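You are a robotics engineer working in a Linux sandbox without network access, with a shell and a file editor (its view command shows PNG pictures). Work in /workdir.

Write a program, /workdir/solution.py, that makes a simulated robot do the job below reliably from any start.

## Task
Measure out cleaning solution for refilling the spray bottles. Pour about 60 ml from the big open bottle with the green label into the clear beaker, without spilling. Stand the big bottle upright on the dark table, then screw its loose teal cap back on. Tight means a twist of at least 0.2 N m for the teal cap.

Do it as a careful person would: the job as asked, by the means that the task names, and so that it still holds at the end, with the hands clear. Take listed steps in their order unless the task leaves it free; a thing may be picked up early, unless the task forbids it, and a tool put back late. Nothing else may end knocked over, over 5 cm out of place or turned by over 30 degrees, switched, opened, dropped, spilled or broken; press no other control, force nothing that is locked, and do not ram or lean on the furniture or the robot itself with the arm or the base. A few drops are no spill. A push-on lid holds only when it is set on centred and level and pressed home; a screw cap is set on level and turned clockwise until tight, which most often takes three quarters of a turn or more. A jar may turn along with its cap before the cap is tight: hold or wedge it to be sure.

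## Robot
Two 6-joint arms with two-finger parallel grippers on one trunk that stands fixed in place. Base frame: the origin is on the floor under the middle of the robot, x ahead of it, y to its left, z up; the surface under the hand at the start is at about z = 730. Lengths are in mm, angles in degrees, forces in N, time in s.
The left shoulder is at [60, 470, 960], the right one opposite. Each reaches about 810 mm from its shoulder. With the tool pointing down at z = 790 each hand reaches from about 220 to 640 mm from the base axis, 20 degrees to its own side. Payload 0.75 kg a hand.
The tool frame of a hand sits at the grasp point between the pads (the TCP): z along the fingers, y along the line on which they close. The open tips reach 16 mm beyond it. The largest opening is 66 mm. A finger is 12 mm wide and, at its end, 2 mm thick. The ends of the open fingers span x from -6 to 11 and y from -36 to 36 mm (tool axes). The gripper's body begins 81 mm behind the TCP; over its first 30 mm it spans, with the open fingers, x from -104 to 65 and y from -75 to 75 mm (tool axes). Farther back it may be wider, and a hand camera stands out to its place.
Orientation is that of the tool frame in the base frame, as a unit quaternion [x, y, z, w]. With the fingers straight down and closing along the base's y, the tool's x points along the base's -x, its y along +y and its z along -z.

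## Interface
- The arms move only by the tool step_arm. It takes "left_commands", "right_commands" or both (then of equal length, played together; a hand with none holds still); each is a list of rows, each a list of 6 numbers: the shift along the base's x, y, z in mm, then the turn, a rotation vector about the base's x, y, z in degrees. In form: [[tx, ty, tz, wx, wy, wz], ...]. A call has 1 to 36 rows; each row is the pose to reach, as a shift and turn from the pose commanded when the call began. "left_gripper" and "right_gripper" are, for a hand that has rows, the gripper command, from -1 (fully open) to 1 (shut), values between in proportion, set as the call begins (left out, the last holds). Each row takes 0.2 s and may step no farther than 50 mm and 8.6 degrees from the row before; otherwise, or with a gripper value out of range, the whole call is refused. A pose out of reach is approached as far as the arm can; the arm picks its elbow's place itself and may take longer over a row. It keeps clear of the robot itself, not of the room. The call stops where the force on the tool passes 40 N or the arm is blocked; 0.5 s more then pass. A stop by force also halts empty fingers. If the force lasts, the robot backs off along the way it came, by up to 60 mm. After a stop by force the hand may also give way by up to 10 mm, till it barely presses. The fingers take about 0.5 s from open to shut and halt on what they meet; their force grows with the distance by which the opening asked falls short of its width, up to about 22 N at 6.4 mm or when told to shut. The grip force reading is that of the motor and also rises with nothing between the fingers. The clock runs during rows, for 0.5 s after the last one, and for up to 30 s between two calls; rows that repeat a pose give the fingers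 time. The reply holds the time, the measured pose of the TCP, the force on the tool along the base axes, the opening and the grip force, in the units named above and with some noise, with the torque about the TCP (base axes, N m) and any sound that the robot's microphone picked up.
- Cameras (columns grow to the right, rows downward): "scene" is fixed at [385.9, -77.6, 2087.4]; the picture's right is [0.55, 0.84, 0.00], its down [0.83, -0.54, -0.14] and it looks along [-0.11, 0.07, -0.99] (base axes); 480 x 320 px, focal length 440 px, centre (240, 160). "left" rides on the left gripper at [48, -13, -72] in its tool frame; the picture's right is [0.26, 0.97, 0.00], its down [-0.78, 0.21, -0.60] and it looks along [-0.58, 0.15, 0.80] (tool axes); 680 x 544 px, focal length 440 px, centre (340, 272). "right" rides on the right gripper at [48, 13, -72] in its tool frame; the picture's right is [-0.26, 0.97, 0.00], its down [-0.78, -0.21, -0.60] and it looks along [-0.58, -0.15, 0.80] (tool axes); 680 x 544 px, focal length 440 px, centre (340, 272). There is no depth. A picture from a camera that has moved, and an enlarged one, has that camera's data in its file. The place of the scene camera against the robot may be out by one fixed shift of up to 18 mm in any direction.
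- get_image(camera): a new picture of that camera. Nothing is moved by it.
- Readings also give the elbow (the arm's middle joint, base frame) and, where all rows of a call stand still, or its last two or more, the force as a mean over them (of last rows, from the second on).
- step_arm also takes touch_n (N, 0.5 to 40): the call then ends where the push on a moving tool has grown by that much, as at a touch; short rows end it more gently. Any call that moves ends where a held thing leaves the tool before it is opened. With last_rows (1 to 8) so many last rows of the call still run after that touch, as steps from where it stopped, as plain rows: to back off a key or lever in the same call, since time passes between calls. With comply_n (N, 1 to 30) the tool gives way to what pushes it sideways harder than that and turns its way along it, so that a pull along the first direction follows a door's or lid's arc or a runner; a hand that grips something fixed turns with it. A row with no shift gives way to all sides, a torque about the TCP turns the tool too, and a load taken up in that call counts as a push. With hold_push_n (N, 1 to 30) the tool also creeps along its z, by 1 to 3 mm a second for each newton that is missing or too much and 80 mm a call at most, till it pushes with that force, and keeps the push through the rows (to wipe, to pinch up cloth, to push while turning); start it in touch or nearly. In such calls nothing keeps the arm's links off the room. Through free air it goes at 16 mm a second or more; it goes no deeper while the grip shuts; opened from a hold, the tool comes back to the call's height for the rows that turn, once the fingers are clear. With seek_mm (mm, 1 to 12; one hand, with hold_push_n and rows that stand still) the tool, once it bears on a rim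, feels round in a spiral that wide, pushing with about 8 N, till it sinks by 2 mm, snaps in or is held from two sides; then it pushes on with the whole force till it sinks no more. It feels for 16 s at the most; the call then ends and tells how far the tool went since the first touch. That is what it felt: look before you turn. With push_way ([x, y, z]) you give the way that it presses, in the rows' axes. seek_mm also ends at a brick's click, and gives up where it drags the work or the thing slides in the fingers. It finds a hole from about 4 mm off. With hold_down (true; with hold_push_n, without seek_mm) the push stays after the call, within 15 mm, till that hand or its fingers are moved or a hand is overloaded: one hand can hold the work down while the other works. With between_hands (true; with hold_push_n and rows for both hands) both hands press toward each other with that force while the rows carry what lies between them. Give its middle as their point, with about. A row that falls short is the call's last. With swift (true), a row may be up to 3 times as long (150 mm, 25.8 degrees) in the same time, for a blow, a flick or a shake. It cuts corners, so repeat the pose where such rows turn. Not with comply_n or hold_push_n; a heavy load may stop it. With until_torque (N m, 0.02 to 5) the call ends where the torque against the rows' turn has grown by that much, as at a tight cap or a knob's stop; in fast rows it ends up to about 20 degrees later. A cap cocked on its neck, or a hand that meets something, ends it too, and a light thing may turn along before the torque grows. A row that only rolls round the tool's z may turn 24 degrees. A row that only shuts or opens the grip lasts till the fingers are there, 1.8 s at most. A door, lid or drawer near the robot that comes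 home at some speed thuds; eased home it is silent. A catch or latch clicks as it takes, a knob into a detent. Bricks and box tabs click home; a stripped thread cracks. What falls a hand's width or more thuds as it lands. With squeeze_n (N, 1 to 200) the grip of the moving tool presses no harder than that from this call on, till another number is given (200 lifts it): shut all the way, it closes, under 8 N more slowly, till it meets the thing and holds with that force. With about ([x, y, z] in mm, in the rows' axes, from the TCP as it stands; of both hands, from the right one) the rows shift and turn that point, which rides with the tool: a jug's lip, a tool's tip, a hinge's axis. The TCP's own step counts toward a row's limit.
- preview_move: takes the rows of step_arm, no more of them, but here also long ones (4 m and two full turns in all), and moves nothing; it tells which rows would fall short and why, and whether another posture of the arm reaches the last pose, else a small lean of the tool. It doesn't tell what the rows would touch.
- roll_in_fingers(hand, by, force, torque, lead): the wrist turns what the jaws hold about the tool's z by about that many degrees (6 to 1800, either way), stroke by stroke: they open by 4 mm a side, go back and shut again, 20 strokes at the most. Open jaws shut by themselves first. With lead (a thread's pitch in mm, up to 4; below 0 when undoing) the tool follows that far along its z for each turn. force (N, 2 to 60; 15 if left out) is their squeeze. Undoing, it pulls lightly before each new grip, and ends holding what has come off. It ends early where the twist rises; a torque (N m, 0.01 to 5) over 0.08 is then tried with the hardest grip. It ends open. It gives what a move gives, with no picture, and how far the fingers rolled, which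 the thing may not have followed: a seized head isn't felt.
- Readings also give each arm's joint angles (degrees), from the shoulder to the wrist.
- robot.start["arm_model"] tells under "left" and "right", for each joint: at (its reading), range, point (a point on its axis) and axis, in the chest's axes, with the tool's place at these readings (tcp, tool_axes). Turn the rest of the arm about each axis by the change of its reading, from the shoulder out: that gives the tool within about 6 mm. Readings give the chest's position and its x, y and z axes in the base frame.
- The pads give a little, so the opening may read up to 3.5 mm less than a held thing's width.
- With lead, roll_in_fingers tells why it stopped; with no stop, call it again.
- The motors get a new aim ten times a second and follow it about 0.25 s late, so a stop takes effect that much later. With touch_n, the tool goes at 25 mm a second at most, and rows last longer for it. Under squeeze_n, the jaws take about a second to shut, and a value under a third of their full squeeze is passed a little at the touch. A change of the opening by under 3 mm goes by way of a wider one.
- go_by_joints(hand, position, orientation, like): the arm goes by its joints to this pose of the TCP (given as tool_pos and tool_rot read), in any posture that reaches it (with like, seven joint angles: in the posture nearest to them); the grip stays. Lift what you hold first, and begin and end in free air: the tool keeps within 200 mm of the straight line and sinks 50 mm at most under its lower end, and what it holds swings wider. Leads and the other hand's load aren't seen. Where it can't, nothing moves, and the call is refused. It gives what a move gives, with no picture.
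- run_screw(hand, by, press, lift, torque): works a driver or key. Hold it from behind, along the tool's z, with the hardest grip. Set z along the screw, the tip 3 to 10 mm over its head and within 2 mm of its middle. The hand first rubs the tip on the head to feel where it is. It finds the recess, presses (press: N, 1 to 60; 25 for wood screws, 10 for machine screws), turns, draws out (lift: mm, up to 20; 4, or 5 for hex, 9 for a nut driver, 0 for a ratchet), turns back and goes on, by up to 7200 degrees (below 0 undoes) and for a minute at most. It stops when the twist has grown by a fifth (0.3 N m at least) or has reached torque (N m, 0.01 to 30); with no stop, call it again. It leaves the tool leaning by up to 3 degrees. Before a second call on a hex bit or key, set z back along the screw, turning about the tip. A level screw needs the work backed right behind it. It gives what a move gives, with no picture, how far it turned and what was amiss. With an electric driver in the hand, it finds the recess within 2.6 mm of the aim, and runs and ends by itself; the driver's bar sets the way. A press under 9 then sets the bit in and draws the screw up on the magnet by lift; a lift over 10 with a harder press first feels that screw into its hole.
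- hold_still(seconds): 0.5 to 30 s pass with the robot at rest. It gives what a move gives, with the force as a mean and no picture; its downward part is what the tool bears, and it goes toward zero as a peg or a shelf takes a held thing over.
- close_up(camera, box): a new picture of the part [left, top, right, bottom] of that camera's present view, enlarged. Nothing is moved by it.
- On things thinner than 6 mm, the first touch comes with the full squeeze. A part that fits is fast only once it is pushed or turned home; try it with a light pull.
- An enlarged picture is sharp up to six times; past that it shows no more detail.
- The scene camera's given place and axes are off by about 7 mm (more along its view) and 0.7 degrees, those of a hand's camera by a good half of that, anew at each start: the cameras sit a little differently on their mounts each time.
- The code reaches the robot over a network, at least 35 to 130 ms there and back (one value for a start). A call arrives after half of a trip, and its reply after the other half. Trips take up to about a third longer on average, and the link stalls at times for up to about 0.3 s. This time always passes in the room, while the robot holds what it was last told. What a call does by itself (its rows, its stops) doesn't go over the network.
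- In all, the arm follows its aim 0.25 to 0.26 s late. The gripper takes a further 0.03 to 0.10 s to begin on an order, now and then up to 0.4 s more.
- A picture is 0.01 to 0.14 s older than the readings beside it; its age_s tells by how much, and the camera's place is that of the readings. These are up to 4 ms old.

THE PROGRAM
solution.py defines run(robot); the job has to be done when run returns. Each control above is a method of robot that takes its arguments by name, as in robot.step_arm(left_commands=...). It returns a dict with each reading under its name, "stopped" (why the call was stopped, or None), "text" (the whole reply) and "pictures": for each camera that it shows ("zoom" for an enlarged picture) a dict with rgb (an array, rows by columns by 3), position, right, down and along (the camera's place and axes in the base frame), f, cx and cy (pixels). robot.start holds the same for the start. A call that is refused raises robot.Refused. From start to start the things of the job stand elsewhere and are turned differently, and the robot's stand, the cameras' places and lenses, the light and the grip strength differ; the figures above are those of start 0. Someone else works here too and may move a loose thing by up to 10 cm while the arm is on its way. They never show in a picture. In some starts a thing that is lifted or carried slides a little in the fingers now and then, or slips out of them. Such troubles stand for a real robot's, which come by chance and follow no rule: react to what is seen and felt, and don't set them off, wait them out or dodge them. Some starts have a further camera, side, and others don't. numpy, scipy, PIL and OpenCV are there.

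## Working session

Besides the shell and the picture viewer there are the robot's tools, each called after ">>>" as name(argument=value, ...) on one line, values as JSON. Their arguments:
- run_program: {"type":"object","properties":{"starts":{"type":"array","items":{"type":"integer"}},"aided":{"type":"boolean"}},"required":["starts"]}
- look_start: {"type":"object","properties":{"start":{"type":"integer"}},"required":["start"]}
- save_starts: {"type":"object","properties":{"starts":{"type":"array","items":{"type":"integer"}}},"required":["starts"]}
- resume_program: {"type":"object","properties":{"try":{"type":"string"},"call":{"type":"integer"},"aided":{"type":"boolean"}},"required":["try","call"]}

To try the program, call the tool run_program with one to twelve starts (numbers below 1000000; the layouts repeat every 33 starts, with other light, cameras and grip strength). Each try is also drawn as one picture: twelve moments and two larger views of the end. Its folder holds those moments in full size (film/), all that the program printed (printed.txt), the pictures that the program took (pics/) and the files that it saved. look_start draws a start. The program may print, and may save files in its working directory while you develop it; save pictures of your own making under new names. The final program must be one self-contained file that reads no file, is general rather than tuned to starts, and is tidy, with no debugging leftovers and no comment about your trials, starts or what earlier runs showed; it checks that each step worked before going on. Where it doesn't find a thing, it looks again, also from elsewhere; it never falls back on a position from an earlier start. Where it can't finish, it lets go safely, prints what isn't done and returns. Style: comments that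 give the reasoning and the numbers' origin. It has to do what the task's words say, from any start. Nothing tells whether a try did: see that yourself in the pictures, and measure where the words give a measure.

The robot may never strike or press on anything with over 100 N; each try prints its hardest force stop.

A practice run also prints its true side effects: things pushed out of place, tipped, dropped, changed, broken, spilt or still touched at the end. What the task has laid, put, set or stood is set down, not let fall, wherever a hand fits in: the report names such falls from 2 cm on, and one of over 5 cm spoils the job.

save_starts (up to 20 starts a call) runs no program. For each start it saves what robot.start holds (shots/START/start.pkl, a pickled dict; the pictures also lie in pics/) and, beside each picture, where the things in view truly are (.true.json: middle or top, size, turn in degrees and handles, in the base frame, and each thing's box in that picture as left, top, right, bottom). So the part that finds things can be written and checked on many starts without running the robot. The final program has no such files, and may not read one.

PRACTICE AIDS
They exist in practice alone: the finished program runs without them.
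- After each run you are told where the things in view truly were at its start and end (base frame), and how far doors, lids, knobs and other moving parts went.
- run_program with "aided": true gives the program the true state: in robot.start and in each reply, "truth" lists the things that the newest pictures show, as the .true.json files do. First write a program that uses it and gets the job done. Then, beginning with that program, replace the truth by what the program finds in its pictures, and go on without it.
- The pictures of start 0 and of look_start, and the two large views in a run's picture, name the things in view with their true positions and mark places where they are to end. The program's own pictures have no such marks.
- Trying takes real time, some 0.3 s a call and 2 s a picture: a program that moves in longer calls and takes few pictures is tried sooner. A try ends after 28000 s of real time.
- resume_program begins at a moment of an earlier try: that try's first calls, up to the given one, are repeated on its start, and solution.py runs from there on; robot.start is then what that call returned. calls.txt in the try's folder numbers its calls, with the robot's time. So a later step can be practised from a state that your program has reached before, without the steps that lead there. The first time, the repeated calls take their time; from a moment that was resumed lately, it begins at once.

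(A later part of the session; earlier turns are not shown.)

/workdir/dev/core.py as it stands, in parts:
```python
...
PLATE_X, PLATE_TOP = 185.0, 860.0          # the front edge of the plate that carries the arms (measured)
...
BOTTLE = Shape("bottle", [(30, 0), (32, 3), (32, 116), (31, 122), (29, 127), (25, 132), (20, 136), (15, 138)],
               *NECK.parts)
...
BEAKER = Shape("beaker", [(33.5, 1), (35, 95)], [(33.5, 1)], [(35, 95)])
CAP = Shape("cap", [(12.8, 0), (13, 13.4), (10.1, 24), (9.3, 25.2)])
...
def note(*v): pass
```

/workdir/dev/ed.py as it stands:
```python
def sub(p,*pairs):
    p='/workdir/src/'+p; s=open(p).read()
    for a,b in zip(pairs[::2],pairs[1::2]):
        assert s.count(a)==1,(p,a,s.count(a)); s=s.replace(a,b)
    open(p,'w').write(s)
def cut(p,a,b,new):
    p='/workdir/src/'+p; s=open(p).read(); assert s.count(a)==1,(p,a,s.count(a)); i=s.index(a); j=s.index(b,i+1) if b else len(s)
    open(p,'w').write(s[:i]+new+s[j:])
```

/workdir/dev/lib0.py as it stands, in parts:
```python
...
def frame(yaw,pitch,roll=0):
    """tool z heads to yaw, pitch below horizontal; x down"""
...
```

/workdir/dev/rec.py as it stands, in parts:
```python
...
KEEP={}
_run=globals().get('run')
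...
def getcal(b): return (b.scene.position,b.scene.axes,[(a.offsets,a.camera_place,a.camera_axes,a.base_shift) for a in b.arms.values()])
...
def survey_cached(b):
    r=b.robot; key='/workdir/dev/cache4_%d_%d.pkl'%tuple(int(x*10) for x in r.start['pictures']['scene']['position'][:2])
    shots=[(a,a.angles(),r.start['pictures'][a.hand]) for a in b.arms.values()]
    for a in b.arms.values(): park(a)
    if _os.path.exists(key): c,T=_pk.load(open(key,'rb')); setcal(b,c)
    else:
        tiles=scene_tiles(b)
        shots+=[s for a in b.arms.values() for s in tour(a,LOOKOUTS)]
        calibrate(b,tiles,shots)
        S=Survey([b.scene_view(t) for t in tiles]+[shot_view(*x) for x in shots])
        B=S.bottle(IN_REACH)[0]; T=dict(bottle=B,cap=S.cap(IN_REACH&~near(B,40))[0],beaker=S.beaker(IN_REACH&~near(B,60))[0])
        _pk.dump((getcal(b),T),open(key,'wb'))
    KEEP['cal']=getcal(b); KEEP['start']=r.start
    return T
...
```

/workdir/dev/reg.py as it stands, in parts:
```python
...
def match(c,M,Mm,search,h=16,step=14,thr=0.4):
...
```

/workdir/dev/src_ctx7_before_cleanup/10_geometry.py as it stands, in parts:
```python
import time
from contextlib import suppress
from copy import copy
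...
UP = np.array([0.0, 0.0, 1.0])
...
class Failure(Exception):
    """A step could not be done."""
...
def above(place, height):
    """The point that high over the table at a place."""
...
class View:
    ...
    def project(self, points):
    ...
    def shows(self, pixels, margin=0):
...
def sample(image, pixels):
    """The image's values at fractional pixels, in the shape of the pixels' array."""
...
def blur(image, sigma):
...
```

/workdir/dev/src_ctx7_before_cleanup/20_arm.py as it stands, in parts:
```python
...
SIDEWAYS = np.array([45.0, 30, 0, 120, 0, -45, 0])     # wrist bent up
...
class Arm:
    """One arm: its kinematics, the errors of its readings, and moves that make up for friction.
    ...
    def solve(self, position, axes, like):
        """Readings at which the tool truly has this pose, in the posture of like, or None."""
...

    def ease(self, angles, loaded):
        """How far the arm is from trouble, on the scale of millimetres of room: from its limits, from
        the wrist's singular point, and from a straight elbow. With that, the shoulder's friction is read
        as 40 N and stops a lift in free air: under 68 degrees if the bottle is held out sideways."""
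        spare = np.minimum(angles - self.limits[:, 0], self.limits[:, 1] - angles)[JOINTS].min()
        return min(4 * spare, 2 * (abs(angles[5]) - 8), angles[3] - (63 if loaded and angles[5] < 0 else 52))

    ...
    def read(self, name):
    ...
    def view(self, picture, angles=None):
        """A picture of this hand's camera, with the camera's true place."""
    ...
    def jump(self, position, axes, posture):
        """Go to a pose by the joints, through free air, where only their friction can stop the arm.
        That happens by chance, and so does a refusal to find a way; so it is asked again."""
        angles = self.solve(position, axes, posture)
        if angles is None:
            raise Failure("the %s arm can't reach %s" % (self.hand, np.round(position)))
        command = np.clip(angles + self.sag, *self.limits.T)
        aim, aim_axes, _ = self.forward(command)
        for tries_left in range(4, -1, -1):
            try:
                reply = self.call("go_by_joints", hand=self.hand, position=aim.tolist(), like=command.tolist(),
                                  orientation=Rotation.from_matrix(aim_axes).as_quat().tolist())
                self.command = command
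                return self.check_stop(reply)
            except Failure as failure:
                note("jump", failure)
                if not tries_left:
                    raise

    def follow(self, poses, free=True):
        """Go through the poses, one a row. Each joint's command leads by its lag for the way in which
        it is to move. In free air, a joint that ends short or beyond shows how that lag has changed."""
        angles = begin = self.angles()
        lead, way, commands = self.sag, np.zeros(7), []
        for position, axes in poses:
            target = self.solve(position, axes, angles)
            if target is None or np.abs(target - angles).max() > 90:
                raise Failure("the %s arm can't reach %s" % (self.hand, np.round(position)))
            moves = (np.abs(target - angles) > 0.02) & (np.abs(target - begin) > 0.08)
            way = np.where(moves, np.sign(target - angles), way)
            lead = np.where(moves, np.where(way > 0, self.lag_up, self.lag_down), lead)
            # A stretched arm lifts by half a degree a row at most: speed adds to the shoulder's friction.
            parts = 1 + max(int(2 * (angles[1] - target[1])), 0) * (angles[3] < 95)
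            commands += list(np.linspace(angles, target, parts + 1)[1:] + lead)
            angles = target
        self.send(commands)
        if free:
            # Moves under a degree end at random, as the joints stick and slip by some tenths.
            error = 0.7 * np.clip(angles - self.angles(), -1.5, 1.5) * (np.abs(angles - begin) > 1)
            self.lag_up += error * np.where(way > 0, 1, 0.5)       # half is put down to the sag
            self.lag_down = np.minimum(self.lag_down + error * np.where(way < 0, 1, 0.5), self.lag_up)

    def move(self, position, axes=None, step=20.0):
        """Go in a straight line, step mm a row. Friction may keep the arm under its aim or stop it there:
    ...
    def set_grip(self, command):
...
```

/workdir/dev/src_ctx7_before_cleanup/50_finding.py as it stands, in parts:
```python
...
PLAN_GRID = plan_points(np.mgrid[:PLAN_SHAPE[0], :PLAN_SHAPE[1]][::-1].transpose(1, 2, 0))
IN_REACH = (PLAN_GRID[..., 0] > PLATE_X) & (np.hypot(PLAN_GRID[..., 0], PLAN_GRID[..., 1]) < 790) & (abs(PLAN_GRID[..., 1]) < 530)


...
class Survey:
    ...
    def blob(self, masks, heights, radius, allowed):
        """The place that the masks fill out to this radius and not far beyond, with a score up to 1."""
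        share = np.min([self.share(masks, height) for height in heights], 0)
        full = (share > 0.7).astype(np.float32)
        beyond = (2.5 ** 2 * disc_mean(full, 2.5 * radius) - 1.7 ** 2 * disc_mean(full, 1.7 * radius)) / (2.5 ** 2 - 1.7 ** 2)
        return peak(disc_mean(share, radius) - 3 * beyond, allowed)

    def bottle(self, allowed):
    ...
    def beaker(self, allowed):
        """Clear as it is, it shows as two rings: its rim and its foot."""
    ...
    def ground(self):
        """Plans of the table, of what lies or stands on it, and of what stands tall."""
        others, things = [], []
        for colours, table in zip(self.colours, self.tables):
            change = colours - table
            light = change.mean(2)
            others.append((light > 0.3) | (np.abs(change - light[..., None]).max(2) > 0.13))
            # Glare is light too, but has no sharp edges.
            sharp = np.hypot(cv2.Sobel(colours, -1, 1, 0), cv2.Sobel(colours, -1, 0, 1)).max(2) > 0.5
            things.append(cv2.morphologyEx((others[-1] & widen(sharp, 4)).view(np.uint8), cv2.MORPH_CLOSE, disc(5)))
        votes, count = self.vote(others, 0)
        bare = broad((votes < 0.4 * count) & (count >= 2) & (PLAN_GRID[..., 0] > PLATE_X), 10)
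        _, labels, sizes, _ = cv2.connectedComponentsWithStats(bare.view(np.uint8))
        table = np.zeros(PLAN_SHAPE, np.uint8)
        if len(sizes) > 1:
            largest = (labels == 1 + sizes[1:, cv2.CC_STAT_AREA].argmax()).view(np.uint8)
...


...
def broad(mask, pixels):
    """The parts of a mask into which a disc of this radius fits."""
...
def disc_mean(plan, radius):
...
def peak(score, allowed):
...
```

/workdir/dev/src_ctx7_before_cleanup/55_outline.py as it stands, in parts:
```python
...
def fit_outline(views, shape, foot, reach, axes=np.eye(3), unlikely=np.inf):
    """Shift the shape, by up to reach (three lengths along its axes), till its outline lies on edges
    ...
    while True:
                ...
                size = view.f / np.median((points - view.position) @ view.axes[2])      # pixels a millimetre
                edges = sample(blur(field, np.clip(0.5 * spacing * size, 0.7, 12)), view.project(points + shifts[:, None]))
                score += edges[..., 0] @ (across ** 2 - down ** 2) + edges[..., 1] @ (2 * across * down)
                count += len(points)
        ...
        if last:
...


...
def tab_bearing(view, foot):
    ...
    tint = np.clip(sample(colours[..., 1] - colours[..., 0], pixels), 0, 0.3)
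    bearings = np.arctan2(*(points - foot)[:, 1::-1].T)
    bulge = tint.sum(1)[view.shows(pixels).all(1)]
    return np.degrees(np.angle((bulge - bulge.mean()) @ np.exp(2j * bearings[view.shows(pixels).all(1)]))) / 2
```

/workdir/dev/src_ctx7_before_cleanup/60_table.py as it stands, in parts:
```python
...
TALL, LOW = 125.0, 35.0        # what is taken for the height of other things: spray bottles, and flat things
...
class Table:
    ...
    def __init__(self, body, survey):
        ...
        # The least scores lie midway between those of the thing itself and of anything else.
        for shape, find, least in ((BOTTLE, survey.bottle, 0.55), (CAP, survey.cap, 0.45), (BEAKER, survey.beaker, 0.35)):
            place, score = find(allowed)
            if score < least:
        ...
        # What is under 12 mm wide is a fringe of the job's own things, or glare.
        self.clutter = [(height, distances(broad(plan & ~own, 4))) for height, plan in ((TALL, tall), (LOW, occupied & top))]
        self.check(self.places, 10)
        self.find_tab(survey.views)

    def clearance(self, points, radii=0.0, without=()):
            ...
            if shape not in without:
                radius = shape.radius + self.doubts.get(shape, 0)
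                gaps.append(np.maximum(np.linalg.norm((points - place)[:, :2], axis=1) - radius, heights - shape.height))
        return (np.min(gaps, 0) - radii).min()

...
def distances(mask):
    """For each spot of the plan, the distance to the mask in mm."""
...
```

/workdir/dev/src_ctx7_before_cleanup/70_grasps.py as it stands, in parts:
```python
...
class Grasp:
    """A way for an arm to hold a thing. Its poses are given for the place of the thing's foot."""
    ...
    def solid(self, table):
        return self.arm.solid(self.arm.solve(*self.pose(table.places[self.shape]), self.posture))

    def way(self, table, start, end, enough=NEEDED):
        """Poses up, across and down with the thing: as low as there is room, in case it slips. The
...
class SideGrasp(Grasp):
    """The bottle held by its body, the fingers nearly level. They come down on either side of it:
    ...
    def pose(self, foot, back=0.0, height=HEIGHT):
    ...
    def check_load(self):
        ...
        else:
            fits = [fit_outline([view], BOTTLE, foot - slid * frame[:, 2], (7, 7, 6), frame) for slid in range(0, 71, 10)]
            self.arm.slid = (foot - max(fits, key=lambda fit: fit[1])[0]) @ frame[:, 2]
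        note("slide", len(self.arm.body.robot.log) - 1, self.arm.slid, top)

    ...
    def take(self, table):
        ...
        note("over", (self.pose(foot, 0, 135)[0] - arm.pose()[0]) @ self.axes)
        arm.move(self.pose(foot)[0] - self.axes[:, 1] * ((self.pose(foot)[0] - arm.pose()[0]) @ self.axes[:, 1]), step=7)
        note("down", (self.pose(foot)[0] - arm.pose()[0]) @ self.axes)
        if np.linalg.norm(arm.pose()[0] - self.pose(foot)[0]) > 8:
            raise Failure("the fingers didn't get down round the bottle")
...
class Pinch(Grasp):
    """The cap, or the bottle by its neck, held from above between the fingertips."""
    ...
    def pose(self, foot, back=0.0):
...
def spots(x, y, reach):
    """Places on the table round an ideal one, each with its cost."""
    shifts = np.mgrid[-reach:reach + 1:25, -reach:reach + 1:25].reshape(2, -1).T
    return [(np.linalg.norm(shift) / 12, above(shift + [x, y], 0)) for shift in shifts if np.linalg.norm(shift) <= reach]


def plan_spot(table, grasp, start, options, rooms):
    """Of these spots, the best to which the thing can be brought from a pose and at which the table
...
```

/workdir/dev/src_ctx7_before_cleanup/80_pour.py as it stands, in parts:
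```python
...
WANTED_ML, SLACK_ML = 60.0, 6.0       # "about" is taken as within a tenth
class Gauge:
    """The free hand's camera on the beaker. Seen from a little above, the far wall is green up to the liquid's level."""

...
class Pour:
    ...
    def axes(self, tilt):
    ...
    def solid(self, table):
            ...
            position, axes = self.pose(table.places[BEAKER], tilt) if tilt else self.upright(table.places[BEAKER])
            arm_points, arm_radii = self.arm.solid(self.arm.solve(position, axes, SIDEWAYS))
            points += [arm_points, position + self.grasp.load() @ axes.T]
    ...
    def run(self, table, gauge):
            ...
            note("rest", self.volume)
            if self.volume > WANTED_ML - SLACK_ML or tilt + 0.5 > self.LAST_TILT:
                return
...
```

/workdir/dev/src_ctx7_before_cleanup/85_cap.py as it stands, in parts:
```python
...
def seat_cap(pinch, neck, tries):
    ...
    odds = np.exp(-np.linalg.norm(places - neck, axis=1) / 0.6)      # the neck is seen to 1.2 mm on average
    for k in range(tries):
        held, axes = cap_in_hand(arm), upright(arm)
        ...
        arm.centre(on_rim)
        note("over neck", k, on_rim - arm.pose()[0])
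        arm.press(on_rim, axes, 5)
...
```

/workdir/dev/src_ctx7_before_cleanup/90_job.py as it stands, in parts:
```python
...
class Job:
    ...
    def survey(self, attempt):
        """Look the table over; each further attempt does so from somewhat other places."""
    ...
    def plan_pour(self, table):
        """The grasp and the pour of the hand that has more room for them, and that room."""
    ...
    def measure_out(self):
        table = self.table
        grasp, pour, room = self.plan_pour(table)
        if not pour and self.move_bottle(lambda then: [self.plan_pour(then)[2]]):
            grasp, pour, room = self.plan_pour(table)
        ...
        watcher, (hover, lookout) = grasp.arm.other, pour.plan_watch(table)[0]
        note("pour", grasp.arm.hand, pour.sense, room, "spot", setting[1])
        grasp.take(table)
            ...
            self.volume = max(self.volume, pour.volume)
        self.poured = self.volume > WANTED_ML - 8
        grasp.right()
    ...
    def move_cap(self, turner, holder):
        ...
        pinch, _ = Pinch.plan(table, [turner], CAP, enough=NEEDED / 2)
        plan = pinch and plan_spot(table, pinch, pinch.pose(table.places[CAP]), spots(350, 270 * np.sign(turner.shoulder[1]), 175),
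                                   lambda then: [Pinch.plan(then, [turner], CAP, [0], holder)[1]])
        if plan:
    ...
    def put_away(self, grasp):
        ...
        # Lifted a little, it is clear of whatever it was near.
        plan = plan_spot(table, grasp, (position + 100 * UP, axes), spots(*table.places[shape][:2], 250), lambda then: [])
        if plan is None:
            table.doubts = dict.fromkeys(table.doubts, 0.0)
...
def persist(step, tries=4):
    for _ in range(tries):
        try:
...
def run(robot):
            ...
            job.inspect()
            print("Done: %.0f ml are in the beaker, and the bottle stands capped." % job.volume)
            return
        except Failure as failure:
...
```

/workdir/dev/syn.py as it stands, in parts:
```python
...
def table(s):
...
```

```bash
cd /workdir; cat > /tmp/clean.py <<'EOF'
import sys; sys.path.insert(0,'/workdir/dev')
from ed import *
sub('10_geometry.py','import time\nfrom contextlib','''"""Pour about 60 ml from the big bottle into the beaker, stand the bottle on the table and screw its cap on.

1. Both hands look over the table. Their pictures calibrate the arms and the cameras, and show where
   the bottle, the beaker and the cap are, and what else is in the way.
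2. One hand takes the bottle from the side and rolls it over the beaker, while the other's camera reads
   the level. The bottle is then stood where both hands reach it.
3. One hand holds the bottle; the other sets the cap on the neck and turns it till the twist is enough.

Each step is checked. After a mishap the hands put down what they hold, and the table is looked over anew.
Lengths are in mm and angles in degrees, in the base frame unless said otherwise.
"""

import time
from contextlib''')
sub('20_arm.py','''            except Failure as failure:
                note("jump", failure)
''','''            except Failure:
                note("jump", sys.exc_info()[1])
''',
'''    def ease(self, angles, loaded):''','''    def reach(self, position, axes, like):
        """The same, for a pose that the job can't do without."""
        angles = self.solve(position, axes, like)
        if angles is None:
            raise Failure("the %s arm can't reach %s" % (self.hand, np.round(position)))
        return angles

    def ease(self, angles, loaded):''',
'''        angles = self.solve(position, axes, posture)
        if angles is None:
            raise Failure("the %s arm can't reach %s" % (self.hand, np.round(position)))
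        command = np.clip(angles + self.sag, *self.limits.T)
''','''        command = np.clip(self.reach(position, axes, posture) + self.sag, *self.limits.T)
''',
'''            target = self.solve(position, axes, angles)
            if target is None or np.abs(target - angles).max() > 90:
                raise Failure("the %s arm can't reach %s" % (self.hand, np.round(position)))
''','''            target = self.reach(position, axes, angles)
            if np.abs(target - angles).max() > 90:
                raise Failure("the %s arm would swing round on its way to %s" % (self.hand, np.round(position)))
''')
sub('50_finding.py','''IN_REACH = (PLAN_GRID[..., 0] > PLATE_X) & (np.hypot(PLAN_GRID[..., 0], PLAN_GRID[..., 1]) < 790) & (abs(PLAN_GRID[..., 1]) < 530)
''','''PLAN_X, PLAN_Y = PLAN_GRID[..., 0], PLAN_GRID[..., 1]
IN_REACH = (PLAN_X > PLATE_X) & (np.hypot(PLAN_X, PLAN_Y) < 790) & (np.abs(PLAN_Y) < 530)
''',
'''        beyond = (2.5 ** 2 * disc_mean(full, 2.5 * radius) - 1.7 ** 2 * disc_mean(full, 1.7 * radius)) / (2.5 ** 2 - 1.7 ** 2)
        return peak(disc_mean(share, radius) - 3 * beyond, allowed)
''','''        inner, outer = (size ** 2 * disc_mean(full, size * radius) for size in (1.7, 2.5))
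        ring = (outer - inner) / (2.5 ** 2 - 1.7 ** 2)
        return peak(disc_mean(share, radius) - 3 * ring, allowed)
''','(PLAN_GRID[..., 0] > PLATE_X), 10)','(PLAN_X > PLATE_X), 10)')
sub('55_outline.py','''                edges = sample(blur(field, np.clip(0.5 * spacing * size, 0.7, 12)), view.project(points + shifts[:, None]))
''','''                smooth = blur(field, np.clip(0.5 * spacing * size, 0.7, 12))
                edges = sample(smooth, view.project(points + shifts[:, None]))
''',
'''    bearings = np.arctan2(*(points - foot)[:, 1::-1].T)
    bulge = tint.sum(1)[view.shows(pixels).all(1)]
    return np.degrees(np.angle((bulge - bulge.mean()) @ np.exp(2j * bearings[view.shows(pixels).all(1)]))) / 2
''','''    shown = view.shows(pixels).all(1)
    bulge, bearings = tint.sum(1)[shown], np.arctan2(*(points - foot)[shown, 1::-1].T)
    return np.degrees(np.angle((bulge - bulge.mean()) @ np.exp(2j * bearings))) / 2
''')
sub('60_table.py','''        for shape, find, least in ((BOTTLE, survey.bottle, 0.55), (CAP, survey.cap, 0.45), (BEAKER, survey.beaker, 0.35)):
''','''        searches = (BOTTLE, survey.bottle, 0.55), (CAP, survey.cap, 0.45), (BEAKER, survey.beaker, 0.35)
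        for shape, find, least in searches:
''','''        self.clutter = [(height, distances(broad(plan & ~own, 4))) for height, plan in ((TALL, tall), (LOW, occupied & top))]
''','''        self.clutter = [(height, distances(broad(plan & ~own, 4)))
                        for height, plan in ((TALL, tall), (LOW, occupied & top))]
''','''                radius = shape.radius + self.doubts.get(shape, 0)
                gaps.append(np.maximum(np.linalg.norm((points - place)[:, :2], axis=1) - radius, heights - shape.height))
''','''                beside = np.linalg.norm((points - place)[:, :2], axis=1) - shape.radius - self.doubts.get(shape, 0)
                gaps.append(np.maximum(beside, heights - shape.height))
''')
sub('70_grasps.py','''            fits = [fit_outline([view], BOTTLE, foot - slid * frame[:, 2], (7, 7, 6), frame) for slid in range(0, 71, 10)]
''','''            fits = [fit_outline([view], BOTTLE, foot - slid * frame[:, 2], (7, 7, 6), frame)
                    for slid in range(0, 71, 10)]
''','''        arm.move(self.pose(foot)[0] - self.axes[:, 1] * ((self.pose(foot)[0] - arm.pose()[0]) @ self.axes[:, 1]), step=7)
''','''        # A small sideways correction on the way down would only undo the centring.
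        position, across = self.pose(foot)[0], self.axes[:, 1]
        arm.move(position - across * ((position - arm.pose()[0]) @ across), step=7)
''','''        if np.linalg.norm(arm.pose()[0] - self.pose(foot)[0]) > 8:''','''        if np.linalg.norm(arm.pose()[0] - position) > 8:''',
'''    return [(np.linalg.norm(shift) / 12, above(shift + [x, y], 0)) for shift in shifts if np.linalg.norm(shift) <= reach]
''','''    return [(np.hypot(*shift) / 12, above(shift + [x, y], 0)) for shift in shifts if np.hypot(*shift) <= reach]
''','self.arm.solid(self.arm.solve(*self.pose(','self.arm.solid(self.arm.reach(*self.pose(')
sub('80_pour.py','''    """The free hand's camera on the beaker. Seen from a little above, the far wall is green up to the liquid's level."""''',
'''    """The free hand's camera on the beaker. From a little above, the far wall is green up to the liquid's level."""''',
'self.arm.solid(self.arm.solve(position, axes, SIDEWAYS))','self.arm.solid(self.arm.reach(position, axes, SIDEWAYS))')
sub('85_cap.py','for k in range(tries):','for _ in range(tries):','note("over neck", k,','note("over neck", _,')
sub('90_job.py','''        plan = pinch and plan_spot(table, pinch, pinch.pose(table.places[CAP]), spots(350, 270 * np.sign(turner.shoulder[1]), 175),
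                                   lambda''','''        options = spots(350, 270 * np.sign(turner.shoulder[1]), 175)       # in front of the hand's shoulder
        plan = pinch and plan_spot(table, pinch, pinch.pose(table.places[CAP]), options,
                                   lambda''',
'''        plan = plan_spot(table, grasp, (position + 100 * UP, axes), spots(*table.places[shape][:2], 250), lambda then: [])
''','''        start = position + 100 * UP, axes
        plan = plan_spot(table, grasp, start, spots(*table.places[shape][:2], 250), lambda then: [])
''','self.volume > WANTED_ML - 8','self.volume > WANTED_ML - SLACK_ML',
'''            print("Done: %.0f ml are in the beaker, and the bottle stands capped." % job.volume)
''','''            verdict = "Done" if job.volume < WANTED_ML + 2 * SLACK_ML else "Not done as asked, too much came out"
            print("%s: %.0f ml are in the beaker, and the bottle stands capped." % (verdict, job.volume))
''')
EOF
python3 /tmp/clean.py
cat > dev/build.py <<'EOF'
import glob,sys,re
src='\n\n\n'.join(open(f).read().strip('\n') for f in sorted(glob.glob('/workdir/src/*.py')))+'\n'
open('/workdir/dev/core.py','w').write(src+'\nimport sys\ndef note(*v): pass\n')
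if len(sys.argv)>1:
    src+='\nimport sys\n'+open('/workdir/dev/rec.py').read()+'\n'+open('/workdir/dev/'+sys.argv[1]).read()
else:
    src=''.join(l for l in src.splitlines(True) if not re.match(r'\s*(note\(|KEEP\[)',l))
open('/workdir/solution.py','w').write(src)
compile(src,'solution.py','exec')
EOF
python3 dev/build.py; awk 'length > 120 {print FILENAME": "FNR": "length}' solution.py; grep -n "note(\|KEEP\|sys\.\|\.log\b" solution.py; wc solution.py
cat > dev/unused.py <<'EOF'
import ast,re,collections
s=open('/workdir/solution.py').read(); t=ast.parse(s)
loads=collections.Counter()
for n in ast.walk(t):
    if isinstance(n,ast.Name) and isinstance(n.ctx,ast.Load): loads[n.id]+=1
    if isinstance(n,ast.Attribute) and isinstance(n.ctx,ast.Load): loads[n.attr]+=1
for n in ast.walk(t):
    if isinstance(n,(ast.FunctionDef,ast.ClassDef)) and not loads[n.name] and not n.name.startswith('__'): print('def',n.name)
    if isinstance(n,ast.Name) and isinstance(n.ctx,ast.Store) and not loads[n.id] and n.id!='_': print('name',n.id,n.lineno)
    if isinstance(n,ast.Attribute) and isinstance(n.ctx,ast.Store) and not loads[n.attr]: print('attr',n.attr,n.lineno)
    if isinstance(n,ast.alias) and not loads[n.asname or n.name]: print('import',n.name)
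for f in ast.walk(t):
    if isinstance(f,ast.FunctionDef):
        L={n.id for n in ast.walk(f) if isinstance(n,ast.Name) and isinstance(n.ctx,ast.Load)}
        for n in ast.walk(f):
            if isinstance(n,ast.Name) and isinstance(n.ctx,ast.Store) and n.id not in L and n.id!='_': print('local',f.name,n.id,n.lineno)
        for a in f.args.args:
            if a.arg not in L and a.arg not in('self','cls'): print('arg',f.name,a.arg)
EOF
python3 dev/unused.py
```

```text
529:    return blur(np.log(view.rgb.astype(np.float32) + 8), sigma)
579:    image = blur(np.mean([np.log(p["rgb"].astype(np.float32).mean(2) + 8) for p in pictures], 0), 1.0)
641:    grey = np.log(grey + 10)
795:            brown = plan[seen & IN_REACH & (plan[..., 0] > plan[..., 2] + 0.2) & (plan[..., 1] < np.log(150))]
 1947 12103 97946 solution.py
local measure_out room 1785
local measure_out room 1787
```

```bash
cd /workdir; python3 - <<'EOF'
import sys; sys.path.insert(0,'dev')
from ed import *
sub('90_job.py','''        grasp, pour, room = self.plan_pour(table)
        if not pour''','''        grasp, pour, _ = self.plan_pour(table)
        if not pour''','''            grasp, pour, room = self.plan_pour(table)
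''','''            grasp, pour, _ = self.plan_pour(table)
''','pour.sense, room, "spot"','pour.sense, _, "spot"')
EOF
rm -rf /tmp/inj; mkdir -p /tmp/inj
cat > dev/inject.py <<'EOF'
# fault injection: the belief about a thing is shifted, as if someone had moved it; or the cap is let slip
def go(r):
    k=0
    while True:
        try: _os.mkdir('/workdir/dev/inj/%d'%k); break
        except FileExistsError: k+=1
    kind=['bottle_take','beaker_carry','cap_take','cap_slip','bottle_hold','beaker_gauge'][k%6]; done=[]
    print('INJECT',kind); note('FAILURE inject',kind)
    def shift(table,shape,by):
        done.append(1); table.places[shape]=table.places[shape]+np.array(by+[0.]); note('FAILURE injected at',len(r.log)-1)
    st,pt,ca,gi,mv=SideGrasp.take,Pinch.take,Grasp.carry,Gauge.__init__,Arm.move
    def side_take(s,table):
        if not done and kind==('bottle_hold' if isinstance(s,Hold) else 'bottle_take'): shift(table,BOTTLE,[15.,-45.])
        st(s,table)
    def pinch_take(s,table):
        if not done and kind=='cap_take' and s.shape is CAP: shift(table,CAP,[40.,40.])
        pt(s,table)
        if not done and kind=='cap_slip' and s.shape is CAP:
            done.append(1); s.arm.shift(35*UP); s.arm.set_grip(0); s.arm.set_grip(1); note('FAILURE injected at',len(r.log)-1)
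    def carry(s,table,end):
        if not done and kind=='beaker_carry': shift(table,BEAKER,[50.,30.])
        ca(s,table,end)
    def gauge(s,table,arm,ml):
        if not done and kind=='beaker_gauge': shift(table,BEAKER,[20.,35.])
        gi(s,table,arm,ml)
    SideGrasp.take,Pinch.take,Grasp.carry,Gauge.__init__=side_take,pinch_take,carry,gauge
    try: _run(r)
    finally:
        j=KEEP.pop('job'); KEEP['cal']=getcal(j.body); KEEP['start']=r.start
        print('END t',j.body.readings['time_s'],'calls',len(r.log))
EOF
rm -rf dev/inj; mkdir dev/inj; python3 dev/build.py inject.py
```

```text
(no output)
```

>>> run_program(starts=[505,500,501,502,503,504])

```text
start 505: the program ran to its end; ended at 967 s after 704 calls; force stops 0; side effects: none; picture: runs/048_start505/film.png
truly, at the start (base frame, mm): solution bottle middle [301.0, -118.0, 808.0], turned 40.0 degrees; lab beaker middle [339.0, 33.0, 777.0], turned 6.0 degrees; dark table top [650.0, 92.0, 730.0], turned 180.0 degrees; white spray button middle [472.0, -355.0, 839.0], slid to -0.0 (shut 0.0, open 5.0); white spray head middle [472.0, -355.0, 807.0], turned 70.0 degrees; pink spray button middle [542.0, -381.0, 837.0], slid to -0.0 (shut 0.0, open 5.0); flip lid of the solution bottle middle [360.0, -200.0, 750.0], turned to -0.0 degrees (shut 0.0, open 150.0); pink spray head middle [542.0, -381.0, 805.0], turned -140.0 degrees; teal cap middle [360.0, -200.0, 740.0], turned 180.0 degrees; white-topped spray bottle middle [472.0, -355.0, 777.0], turned 70.0 degrees; dip tube of the white head middle [471.0, -351.0, 756.0], turned to -0.1 degrees (shut -32.0, open 32.0); purple spray button middle [599.0, -373.0, 837.0], slid to -0.0 (shut 0.0, open 5.0); purple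 spray head middle [599.0, -373.0, 805.0], turned -30.0 degrees; pink-topped spray bottle middle [542.0, -381.0, 776.0], turned -140.0 degrees; blue spray button middle [520.0, 450.0, 837.0], slid to -0.0 (shut 0.0, open 5.0)
truly, at the end (base frame, mm): solution bottle middle [283.0, -146.0, 808.0], turned 46.0 degrees; lab beaker middle [339.0, 33.0, 777.0], turned 6.0 degrees; dark table top [650.0, 92.0, 730.0], turned 180.0 degrees; white spray button middle [472.0, -355.0, 839.0], slid to -0.0 (shut 0.0, open 5.0); blue spray button middle [520.0, 450.0, 837.0], slid to -0.0 (shut 0.0, open 5.0); white spray head middle [472.0, -355.0, 807.0], turned 70.0 degrees; blue spray head middle [520.0, 450.0, 805.0], turned 0.0 degrees; pink spray button middle [542.0, -381.0, 837.0], slid to -0.0 (shut 0.0, open 5.0); pink spray head middle [542.0, -381.0, 805.0], turned -140.0 degrees; flip lid of the solution bottle middle [283.0, -146.0, 893.0], turned to -0.0 degrees (shut 0.0, open 150.0); white-topped spray bottle middle [472.0, -355.0, 777.0], turned 70.0 degrees; teal cap middle [283.0, -146.0, 883.0], turned 73.0 degrees; blue-topped spray bottle middle [520.0, 450.0, 776.0], turned 0.0 degrees; dip tube of the white head middle [471.0, -351.0, 756.0], turned to -0.1 degrees (shut -32.0, open 32.0); purple spray button middle [599.0, -373.0, 837.0], slid to -0.0 (shut 0.0, open 5.0); purple spray head middle [599.0, -373.0, 805.0], turned -30.0 degrees
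truly, parts that move: white spray button slides from 0 (shut) to 5 (open) mm: -0 at the start, -0 to -0 on the way, -0 at the end; pink spray button slides from 0 (shut) to 5 (open) mm: -0 at the start, -0 to -0 on the way, -0 at the end; flip lid of the solution bottle turns from 0 (shut) to 150 (open) degrees: -0 at the start, -0 to -0 on the way, -0 at the end; dip tube of the white head turns from -32 (shut) to 32 (open) degrees: -0.1 at the start, -0.1 to -0.1 on the way, -0.1 at the end; purple spray button slides from 0 (shut) to 5 (open) mm: -0 at the start, -0 to -0 on the way, -0 at the end; blue spray button slides from 0 (shut) to 5 (open) mm: -0 at the start, -0 to -0 on the way, -0 at the end; green spray button slides from 0 (shut) to 5 (open) mm: -0 at the start, -0 to -0 on the way, -0 at the end; dip tube of the green head turns from -32 (shut) to 32 (open) degrees: -0.1 at the start, -0.1 to -0.1 on the way, -0.1 at the end
INJECT beaker_carry
Attempt 1: the beaker isn't where it was
Attempt 2: there is no room to cap the bottle
Done: 62 ml are in the beaker, and the bottle stands capped.
END t 966.8 calls 705

start 500: the program ran to its end; ended at 802 s after 631 calls; force stops 1, the hardest at 41 N; side effects: beaker was pushed out of place; picture: runs/048_start500/film.png
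truly, at the start (base frame, mm): solution bottle middle [455.0, -46.0, 808.0], turned 141.0 degrees; lab beaker middle [488.0, 111.0, 777.0], turned 78.0 degrees; dark table top [650.0, 92.0, 730.0], turned -180.0 degrees; flip lid of the solution bottle middle [400.0, -274.0, 750.0], turned to -0.0 degrees (shut 0.0, open 150.0); teal cap middle [400.0, -274.0, 740.0], turned -180.0 degrees; blue spray button middle [520.0, 450.0, 837.0], slid to -0.0 (shut 0.0, open 5.0); blue spray head middle [520.0, 450.0, 805.0], turned 0.0 degrees; white spray head middle [512.0, -429.0, 807.0], turned 70.0 degrees
truly, at the end (base frame, mm): solution bottle middle [367.0, -108.0, 808.0], turned -121.0 degrees; lab beaker middle [296.0, -64.0, 777.0], turned -16.0 degrees; dark table top [650.0, 92.0, 730.0], turned -180.0 degrees; white spray button middle [512.0, -429.0, 839.0], slid to -0.0 (shut 0.0, open 5.0); white spray head middle [512.0, -429.0, 807.0], turned 70.0 degrees; blue spray button middle [520.0, 450.0, 837.0], slid to -0.0 (shut 0.0, open 5.0); blue spray head middle [520.0, 450.0, 805.0], turned 0.0 degrees; pink spray button middle [583.0, -456.0, 837.0], slid to -0.0 (shut 0.0, open 5.0); pink spray head middle [583.0, -456.0, 805.0], turned -140.0 degrees; white-topped spray bottle middle [512.0, -429.0, 777.0], turned 70.0 degrees; dip tube of the white head middle [511.0, -425.0, 756.0], turned to -0.1 degrees (shut -32.0, open 32.0); blue-topped spray bottle middle [520.0, 450.0, 776.0], turned 0.0 degrees; purple spray button middle [639.0, -447.0, 837.0], slid to -0.0 (shut 0.0, open 5.0); flip lid of the solution bottle middle [367.0, -107.0, 893.0], turned to -0.0 degrees (shut 0.0, open 150.0); teal cap middle [367.0, -108.0, 883.0], turned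 -176.0 degrees; pink-topped spray bottle middle [583.0, -456.0, 776.0], turned -140.0 degrees
truly, parts that move: flip lid of the solution bottle turns from 0 (shut) to 150 (open) degrees: -0 at the start, -0 to -0 on the way, -0 at the end; blue spray button slides from 0 (shut) to 5 (open) mm: -0 at the start, -0 to -0 on the way, -0 at the end; green spray button slides from 0 (shut) to 5 (open) mm: -0 at the start, -0 to -0 on the way, -0 at the end; pink spray button slides from 0 (shut) to 5 (open) mm: -0 at the start, -0 to -0 on the way, -0 at the end; dip tube of the white head turns from -32 (shut) to 32 (open) degrees: -0.1 at the start, -0.1 to -0.1 on the way, -0.1 at the end; purple spray button slides from 0 (shut) to 5 (open) mm: -0 at the start, -0 to -0 on the way, -0 at the end; dip tube of the green head turns from -32 (shut) to 32 (open) degrees: -0.1 at the start, -0.1 to -0.1 on the way, -0.1 at the end; dip tube of the pink head turns from -32 (shut) to 32 (open) degrees: -0.1 at the start, -0.1 to -0.1 on the way, -0.1 at the end
INJECT beaker_gauge
Attempt 1: the beaker isn't where it was
Attempt 2: the cap doesn't get tight
Not done: the cap isn't screwed on tight.
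END t 801.6 calls 632

start 501: the program ran to its end; ended at 524 s after 453 calls; force stops 0; side effects: none; picture: runs/048_start501/film.png
truly, at the start (base frame, mm): solution bottle middle [347.0, -70.0, 808.0], turned -16.0 degrees; lab beaker middle [378.0, 91.0, 777.0], turned -175.0 degrees; dark table top [650.0, 92.0, 730.0], turned 180.0 degrees; white spray button middle [336.0, -355.0, 839.0], slid to -0.0 (shut 0.0, open 5.0); white spray head middle [336.0, -355.0, 807.0], turned 70.0 degrees; pink spray button middle [406.0, -381.0, 837.0], slid to -0.0 (shut 0.0, open 5.0); pink spray head middle [406.0, -381.0, 805.0], turned -140.0 degrees; purple spray button middle [463.0, -373.0, 837.0], slid to -0.0 (shut 0.0, open 5.0); flip lid of the solution bottle middle [224.0, -200.0, 750.0], turned to -0.0 degrees (shut 0.0, open 150.0); purple spray head middle [463.0, -373.0, 805.0], turned -30.0 degrees; white-topped spray bottle middle [336.0, -355.0, 777.0], turned 70.0 degrees; dip tube of the white head middle [335.0, -351.0, 756.0], turned to -0.1 degrees (shut -32.0, open 32.0); pink-topped spray bottle middle [406.0, -381.0, 776.0], turned -140.0 degrees; dip tube of the pink head middle [409.0, -379.0, 756.0], turned to -0.1 degrees (shut -32.0, open 32.0); purple-topped spray bottle middle [463.0, -373.0, 776.0], turned -30.0 degrees; dip tube of the purple head middle [459.0, -375.0, 756.0], turned to -0.1 degrees (shut -32.0, open 32.0)
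truly, at the end (base frame, mm): solution bottle middle [355.0, -94.0, 808.0], turned -21.0 degrees; lab beaker middle [378.0, 91.0, 777.0], turned -175.0 degrees; white spray button middle [336.0, -355.0, 839.0], slid to -0.0 (shut 0.0, open 5.0); pink spray button middle [406.0, -381.0, 837.0], slid to -0.0 (shut 0.0, open 5.0); white spray head middle [336.0, -355.0, 807.0], turned 70.0 degrees; pink spray head middle [406.0, -381.0, 805.0], turned -140.0 degrees; purple spray button middle [463.0, -373.0, 837.0], slid to -0.0 (shut 0.0, open 5.0); purple spray head middle [463.0, -373.0, 805.0], turned -30.0 degrees; white-topped spray bottle middle [336.0, -355.0, 777.0], turned 70.0 degrees; pink-topped spray bottle middle [406.0, -381.0, 776.0], turned -140.0 degrees; dip tube of the white head middle [335.0, -351.0, 756.0], turned to -0.1 degrees (shut -32.0, open 32.0); purple-topped spray bottle middle [463.0, -373.0, 776.0], turned -30.0 degrees; dip tube of the purple head middle [459.0, -375.0, 756.0], turned to -0.1 degrees (shut -32.0, open 32.0); flip lid of the solution bottle middle [355.0, -94.0, 893.0], turned to -0.0 degrees (shut 0.0, open 150.0); teal cap middle [355.0, -94.0, 883.0], turned -127.0 degrees
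truly, parts that move: white spray button slides from 0 (shut) to 5 (open) mm: -0 at the start, -0 to -0 on the way, -0 at the end; pink spray button slides from 0 (shut) to 5 (open) mm: -0 at the start, -0 to -0 on the way, -0 at the end; purple spray button slides from 0 (shut) to 5 (open) mm: -0 at the start, -0 to -0 on the way, -0 at the end; flip lid of the solution bottle turns from 0 (shut) to 150 (open) degrees: -0 at the start, -0 to -0 on the way, -0 at the end; dip tube of the white head turns from -32 (shut) to 32 (open) degrees: -0.1 at the start, -0.1 to -0.1 on the way, -0.1 at the end; dip tube of the pink head turns from -32 (shut) to 32 (open) degrees: -0.1 at the start, -0.1 to -0.1 on the way, -0.1 at the end; dip tube of the purple head turns from -32 (shut) to 32 (open) degrees: -0.1 at the start, -0.1 to -0.1 on the way, -0.1 at the end; green spray button slides from 0 (shut) to 5 (open) mm: -0 at the start, -0 to -0 on the way, -0 at the end
INJECT cap_take
Attempt 1: the cap isn't where it was
Done: 58 ml are in the beaker, and the bottle stands capped.
END t 523.5 calls 454

start 502: the program ran to its end; ended at 498 s after 437 calls; force stops 0; side effects: none; picture: runs/048_start502/film.png
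truly, at the start (base frame, mm): solution bottle middle [390.0, -83.0, 808.0], turned -25.0 degrees; lab beaker middle [543.0, 35.0, 777.0], turned 166.0 degrees; dark table top [650.0, 92.0, 730.0], turned -180.0 degrees; white spray button middle [431.0, -355.0, 839.0], slid to -0.0 (shut 0.0, open 5.0); white spray head middle [431.0, -355.0, 807.0], turned 70.0 degrees; pink spray button middle [501.0, -381.0, 837.0], slid to -0.0 (shut 0.0, open 5.0); pink spray head middle [501.0, -381.0, 805.0], turned -140.0 degrees; purple spray button middle [558.0, -373.0, 837.0], slid to -0.0 (shut 0.0, open 5.0); purple spray head middle [558.0, -373.0, 805.0], turned -30.0 degrees; white-topped spray bottle middle [431.0, -355.0, 777.0], turned 70.0 degrees; dip tube of the white head middle [430.0, -351.0, 756.0], turned to -0.1 degrees (shut -32.0, open 32.0); pink-topped spray bottle middle [501.0, -381.0, 776.0], turned -140.0 degrees; dip tube of the pink head middle [504.0, -379.0, 756.0], turned to -0.1 degrees (shut -32.0, open 32.0); purple-topped spray bottle middle [558.0, -373.0, 776.0], turned -30.0 degrees; flip lid of the solution bottle middle [318.0, -200.0, 750.0], turned to -0.0 degrees (shut 0.0, open 150.0); dip tube of the purple head middle [554.0, -374.0, 756.0], turned to -0.1 degrees (shut -32.0, open 32.0)
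truly, at the end (base frame, mm): solution bottle middle [288.0, -22.0, 808.0], turned -47.0 degrees; lab beaker middle [543.0, 35.0, 777.0], turned 166.0 degrees; dark table top [650.0, 92.0, 730.0], turned -180.0 degrees; white spray button middle [431.0, -355.0, 839.0], slid to -0.0 (shut 0.0, open 5.0); white spray head middle [431.0, -355.0, 807.0], turned 70.0 degrees; blue spray button middle [520.0, 450.0, 837.0], slid to -0.0 (shut 0.0, open 5.0); pink spray button middle [501.0, -381.0, 837.0], slid to -0.0 (shut 0.0, open 5.0); blue spray head middle [520.0, 450.0, 805.0], turned 0.0 degrees; pink spray head middle [501.0, -381.0, 805.0], turned -140.0 degrees; white-topped spray bottle middle [431.0, -355.0, 777.0], turned 70.0 degrees; purple spray button middle [558.0, -373.0, 837.0], slid to -0.0 (shut 0.0, open 5.0); dip tube of the white head middle [430.0, -351.0, 756.0], turned to -0.1 degrees (shut -32.0, open 32.0); purple spray head middle [558.0, -373.0, 805.0], turned -30.0 degrees; blue-topped spray bottle middle [520.0, 450.0, 776.0], turned 0.0 degrees; pink-topped spray bottle middle [501.0, -381.0, 776.0], turned -140.0 degrees; dip tube of the pink head middle [504.0, -379.0, 756.0], turned to -0.1 degrees (shut -32.0, open 32.0)
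truly, parts that move: white spray button slides from 0 (shut) to 5 (open) mm: -0 at the start, -0 to -0 on the way, -0 at the end; pink spray button slides from 0 (shut) to 5 (open) mm: -0 at the start, -0 to -0 on the way, -0 at the end; purple spray button slides from 0 (shut) to 5 (open) mm: -0 at the start, -0 to -0 on the way, -0 at the end; dip tube of the white head turns from -32 (shut) to 32 (open) degrees: -0.1 at the start, -0.1 to -0.1 on the way, -0.1 at the end; dip tube of the pink head turns from -32 (shut) to 32 (open) degrees: -0.1 at the start, -0.1 to -0.1 on the way, -0.1 at the end; flip lid of the solution bottle turns from 0 (shut) to 150 (open) degrees: -0 at the start, -0 to -0 on the way, -0 at the end; dip tube of the purple head turns from -32 (shut) to 32 (open) degrees: -0.1 at the start, -0.1 to -0.1 on the way, -0.1 at the end; blue spray button slides from 0 (shut) to 5 (open) mm: -0 at the start, -0 to -0 on the way, -0 at the end
INJECT cap_slip
Attempt 1: the cap has slipped out of the right hand
Done: 60 ml are in the beaker, and the bottle stands capped.
END t 497.6 calls 438

start 503: the program ran to its end; ended at 556 s after 482 calls; force stops 0; side effects: none; picture: runs/048_start503/film.png
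truly, at the start (base frame, mm): solution bottle middle [540.0, -95.0, 808.0], turned 31.0 degrees; lab beaker middle [523.0, 114.0, 777.0], turned 165.0 degrees; dark table top [650.0, 92.0, 730.0], turned 180.0 degrees; white spray button middle [512.0, -231.0, 839.0], slid to -0.0 (shut 0.0, open 5.0); white spray head middle [512.0, -231.0, 807.0], turned 70.0 degrees; flip lid of the solution bottle middle [400.0, -76.0, 750.0], turned to -0.0 degrees (shut 0.0, open 150.0); teal cap middle [400.0, -76.0, 740.0], turned 180.0 degrees; white-topped spray bottle middle [512.0, -231.0, 777.0], turned 70.0 degrees; pink spray button middle [583.0, -258.0, 837.0], slid to -0.0 (shut 0.0, open 5.0); dip tube of the white head middle [511.0, -227.0, 756.0], turned to -0.1 degrees (shut -32.0, open 32.0); pink spray head middle [583.0, -258.0, 805.0], turned -140.0 degrees; purple spray button middle [639.0, -249.0, 837.0], slid to -0.0 (shut 0.0, open 5.0); pink-topped spray bottle middle [583.0, -258.0, 776.0], turned -140.0 degrees; purple spray head middle [639.0, -249.0, 805.0], turned -30.0 degrees; dip tube of the pink head middle [586.0, -257.0, 756.0], turned to -0.1 degrees (shut -32.0, open 32.0)
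truly, at the end (base frame, mm): solution bottle middle [258.0, -19.0, 808.0], turned 125.0 degrees; lab beaker middle [523.0, 114.0, 777.0], turned 165.0 degrees; dark table top [650.0, 92.0, 730.0], turned 180.0 degrees; blue spray button middle [520.0, 450.0, 837.0], slid to -0.0 (shut 0.0, open 5.0); blue spray head middle [520.0, 450.0, 805.0], turned 0.0 degrees; blue-topped spray bottle middle [520.0, 450.0, 776.0], turned 0.0 degrees; white spray button middle [512.0, -231.0, 839.0], slid to -0.0 (shut 0.0, open 5.0); white spray head middle [512.0, -231.0, 807.0], turned 70.0 degrees
truly, parts that move: white spray button slides from 0 (shut) to 5 (open) mm: -0 at the start, -0 to -0 on the way, -0 at the end; flip lid of the solution bottle turns from 0 (shut) to 150 (open) degrees: -0 at the start, -0 to -0 on the way, -0 at the end; pink spray button slides from 0 (shut) to 5 (open) mm: -0 at the start, -0 to -0 on the way, -0 at the end; dip tube of the white head turns from -32 (shut) to 32 (open) degrees: -0.1 at the start, -0.1 to -0.1 on the way, -0.1 at the end; purple spray button slides from 0 (shut) to 5 (open) mm: -0 at the start, -0 to -0 on the way, -0 at the end; dip tube of the pink head turns from -32 (shut) to 32 (open) degrees: -0.1 at the start, -0.1 to -0.1 on the way, -0.1 at the end; blue spray button slides from 0 (shut) to 5 (open) mm: -0 at the start, -0 to -0 on the way, -0 at the end; green spray button slides from 0 (shut) to 5 (open) mm: -0 at the start, -0 to -0 on the way, -0 at the end
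INJECT bottle_take
Attempt 1: the bottle isn't where it was
Done: 58 ml are in the beaker, and the bottle stands capped.
END t 555.4 calls 483

start 504: the program ran to its end; ended at 408 s after 391 calls; force stops 0; side effects: none; picture: runs/048_start504/film.png
truly, at the start (base frame, mm): solution bottle middle [566.0, -197.0, 808.0], turned 135.0 degrees; lab beaker middle [506.0, 14.0, 777.0], turned -178.0 degrees; dark table top [650.0, 92.0, 730.0], turned -180.0 degrees; flip lid of the solution bottle middle [400.0, -271.0, 750.0], turned to -0.0 degrees (shut 0.0, open 150.0); teal cap middle [400.0, -271.0, 740.0], turned -180.0 degrees; white spray button middle [512.0, -426.0, 839.0], slid to -0.0 (shut 0.0, open 5.0); white spray head middle [512.0, -426.0, 807.0], turned 70.0 degrees; white-topped spray bottle middle [512.0, -426.0, 777.0], turned 70.0 degrees; pink spray button middle [583.0, -453.0, 837.0], slid to -0.0 (shut 0.0, open 5.0); dip tube of the white head middle [511.0, -422.0, 756.0], turned to -0.1 degrees (shut -32.0, open 32.0); pink spray head middle [583.0, -453.0, 805.0], turned -140.0 degrees; purple spray button middle [639.0, -444.0, 837.0], slid to -0.0 (shut 0.0, open 5.0); purple spray head middle [639.0, -444.0, 805.0], turned -30.0 degrees; pink-topped spray bottle middle [583.0, -453.0, 776.0], turned -140.0 degrees
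truly, at the end (base frame, mm): solution bottle middle [335.0, -68.0, 808.0], turned -176.0 degrees; lab beaker middle [506.0, 14.0, 777.0], turned -178.0 degrees; dark table top [650.0, 92.0, 730.0], turned -180.0 degrees; white spray button middle [512.0, -426.0, 839.0], slid to -0.0 (shut 0.0, open 5.0); white spray head middle [512.0, -426.0, 807.0], turned 70.0 degrees; blue spray head middle [520.0, 450.0, 805.0], turned 0.0 degrees; pink spray button middle [583.0, -453.0, 837.0], slid to -0.0 (shut 0.0, open 5.0); blue-topped spray bottle middle [520.0, 450.0, 776.0], turned 0.0 degrees; white-topped spray bottle middle [512.0, -426.0, 777.0], turned 70.0 degrees; pink spray head middle [583.0, -453.0, 805.0], turned -140.0 degrees; dip tube of the white head middle [511.0, -422.0, 756.0], turned to -0.1 degrees (shut -32.0, open 32.0); purple spray button middle [639.0, -444.0, 837.0], slid to -0.0 (shut 0.0, open 5.0); pink-topped spray bottle middle [583.0, -453.0, 776.0], turned -140.0 degrees; purple spray head middle [639.0, -444.0, 805.0], turned -30.0 degrees
truly, parts that move: flip lid of the solution bottle turns from 0 (shut) to 150 (open) degrees: -0 at the start, -0 to -0 on the way, -0 at the end; white spray button slides from 0 (shut) to 5 (open) mm: -0 at the start, -0 to -0 on the way, -0 at the end; pink spray button slides from 0 (shut) to 5 (open) mm: -0 at the start, -0 to -0 on the way, -0 at the end; dip tube of the white head turns from -32 (shut) to 32 (open) degrees: -0.1 at the start, -0.1 to -0.1 on the way, -0.1 at the end; purple spray button slides from 0 (shut) to 5 (open) mm: -0 at the start, -0 to -0 on the way, -0 at the end; blue spray button slides from 0 (shut) to 5 (open) mm: -0 at the start, -0 to -0 on the way, -0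 at the end; green spray button slides from 0 (shut) to 5 (open) mm: -0 at the start, -0 to -0 on the way, -0 at the end; dip tube of the green head turns from -32 (shut) to 32 (open) degrees: -0.1 at the start, -0.1 to -0.1 on the way, -0.1 at the end
INJECT bottle_hold
Attempt 1: the bottle isn't where it was
Done: 60 ml are in the beaker, and the bottle stands capped.
END t 407.9 calls 391
```

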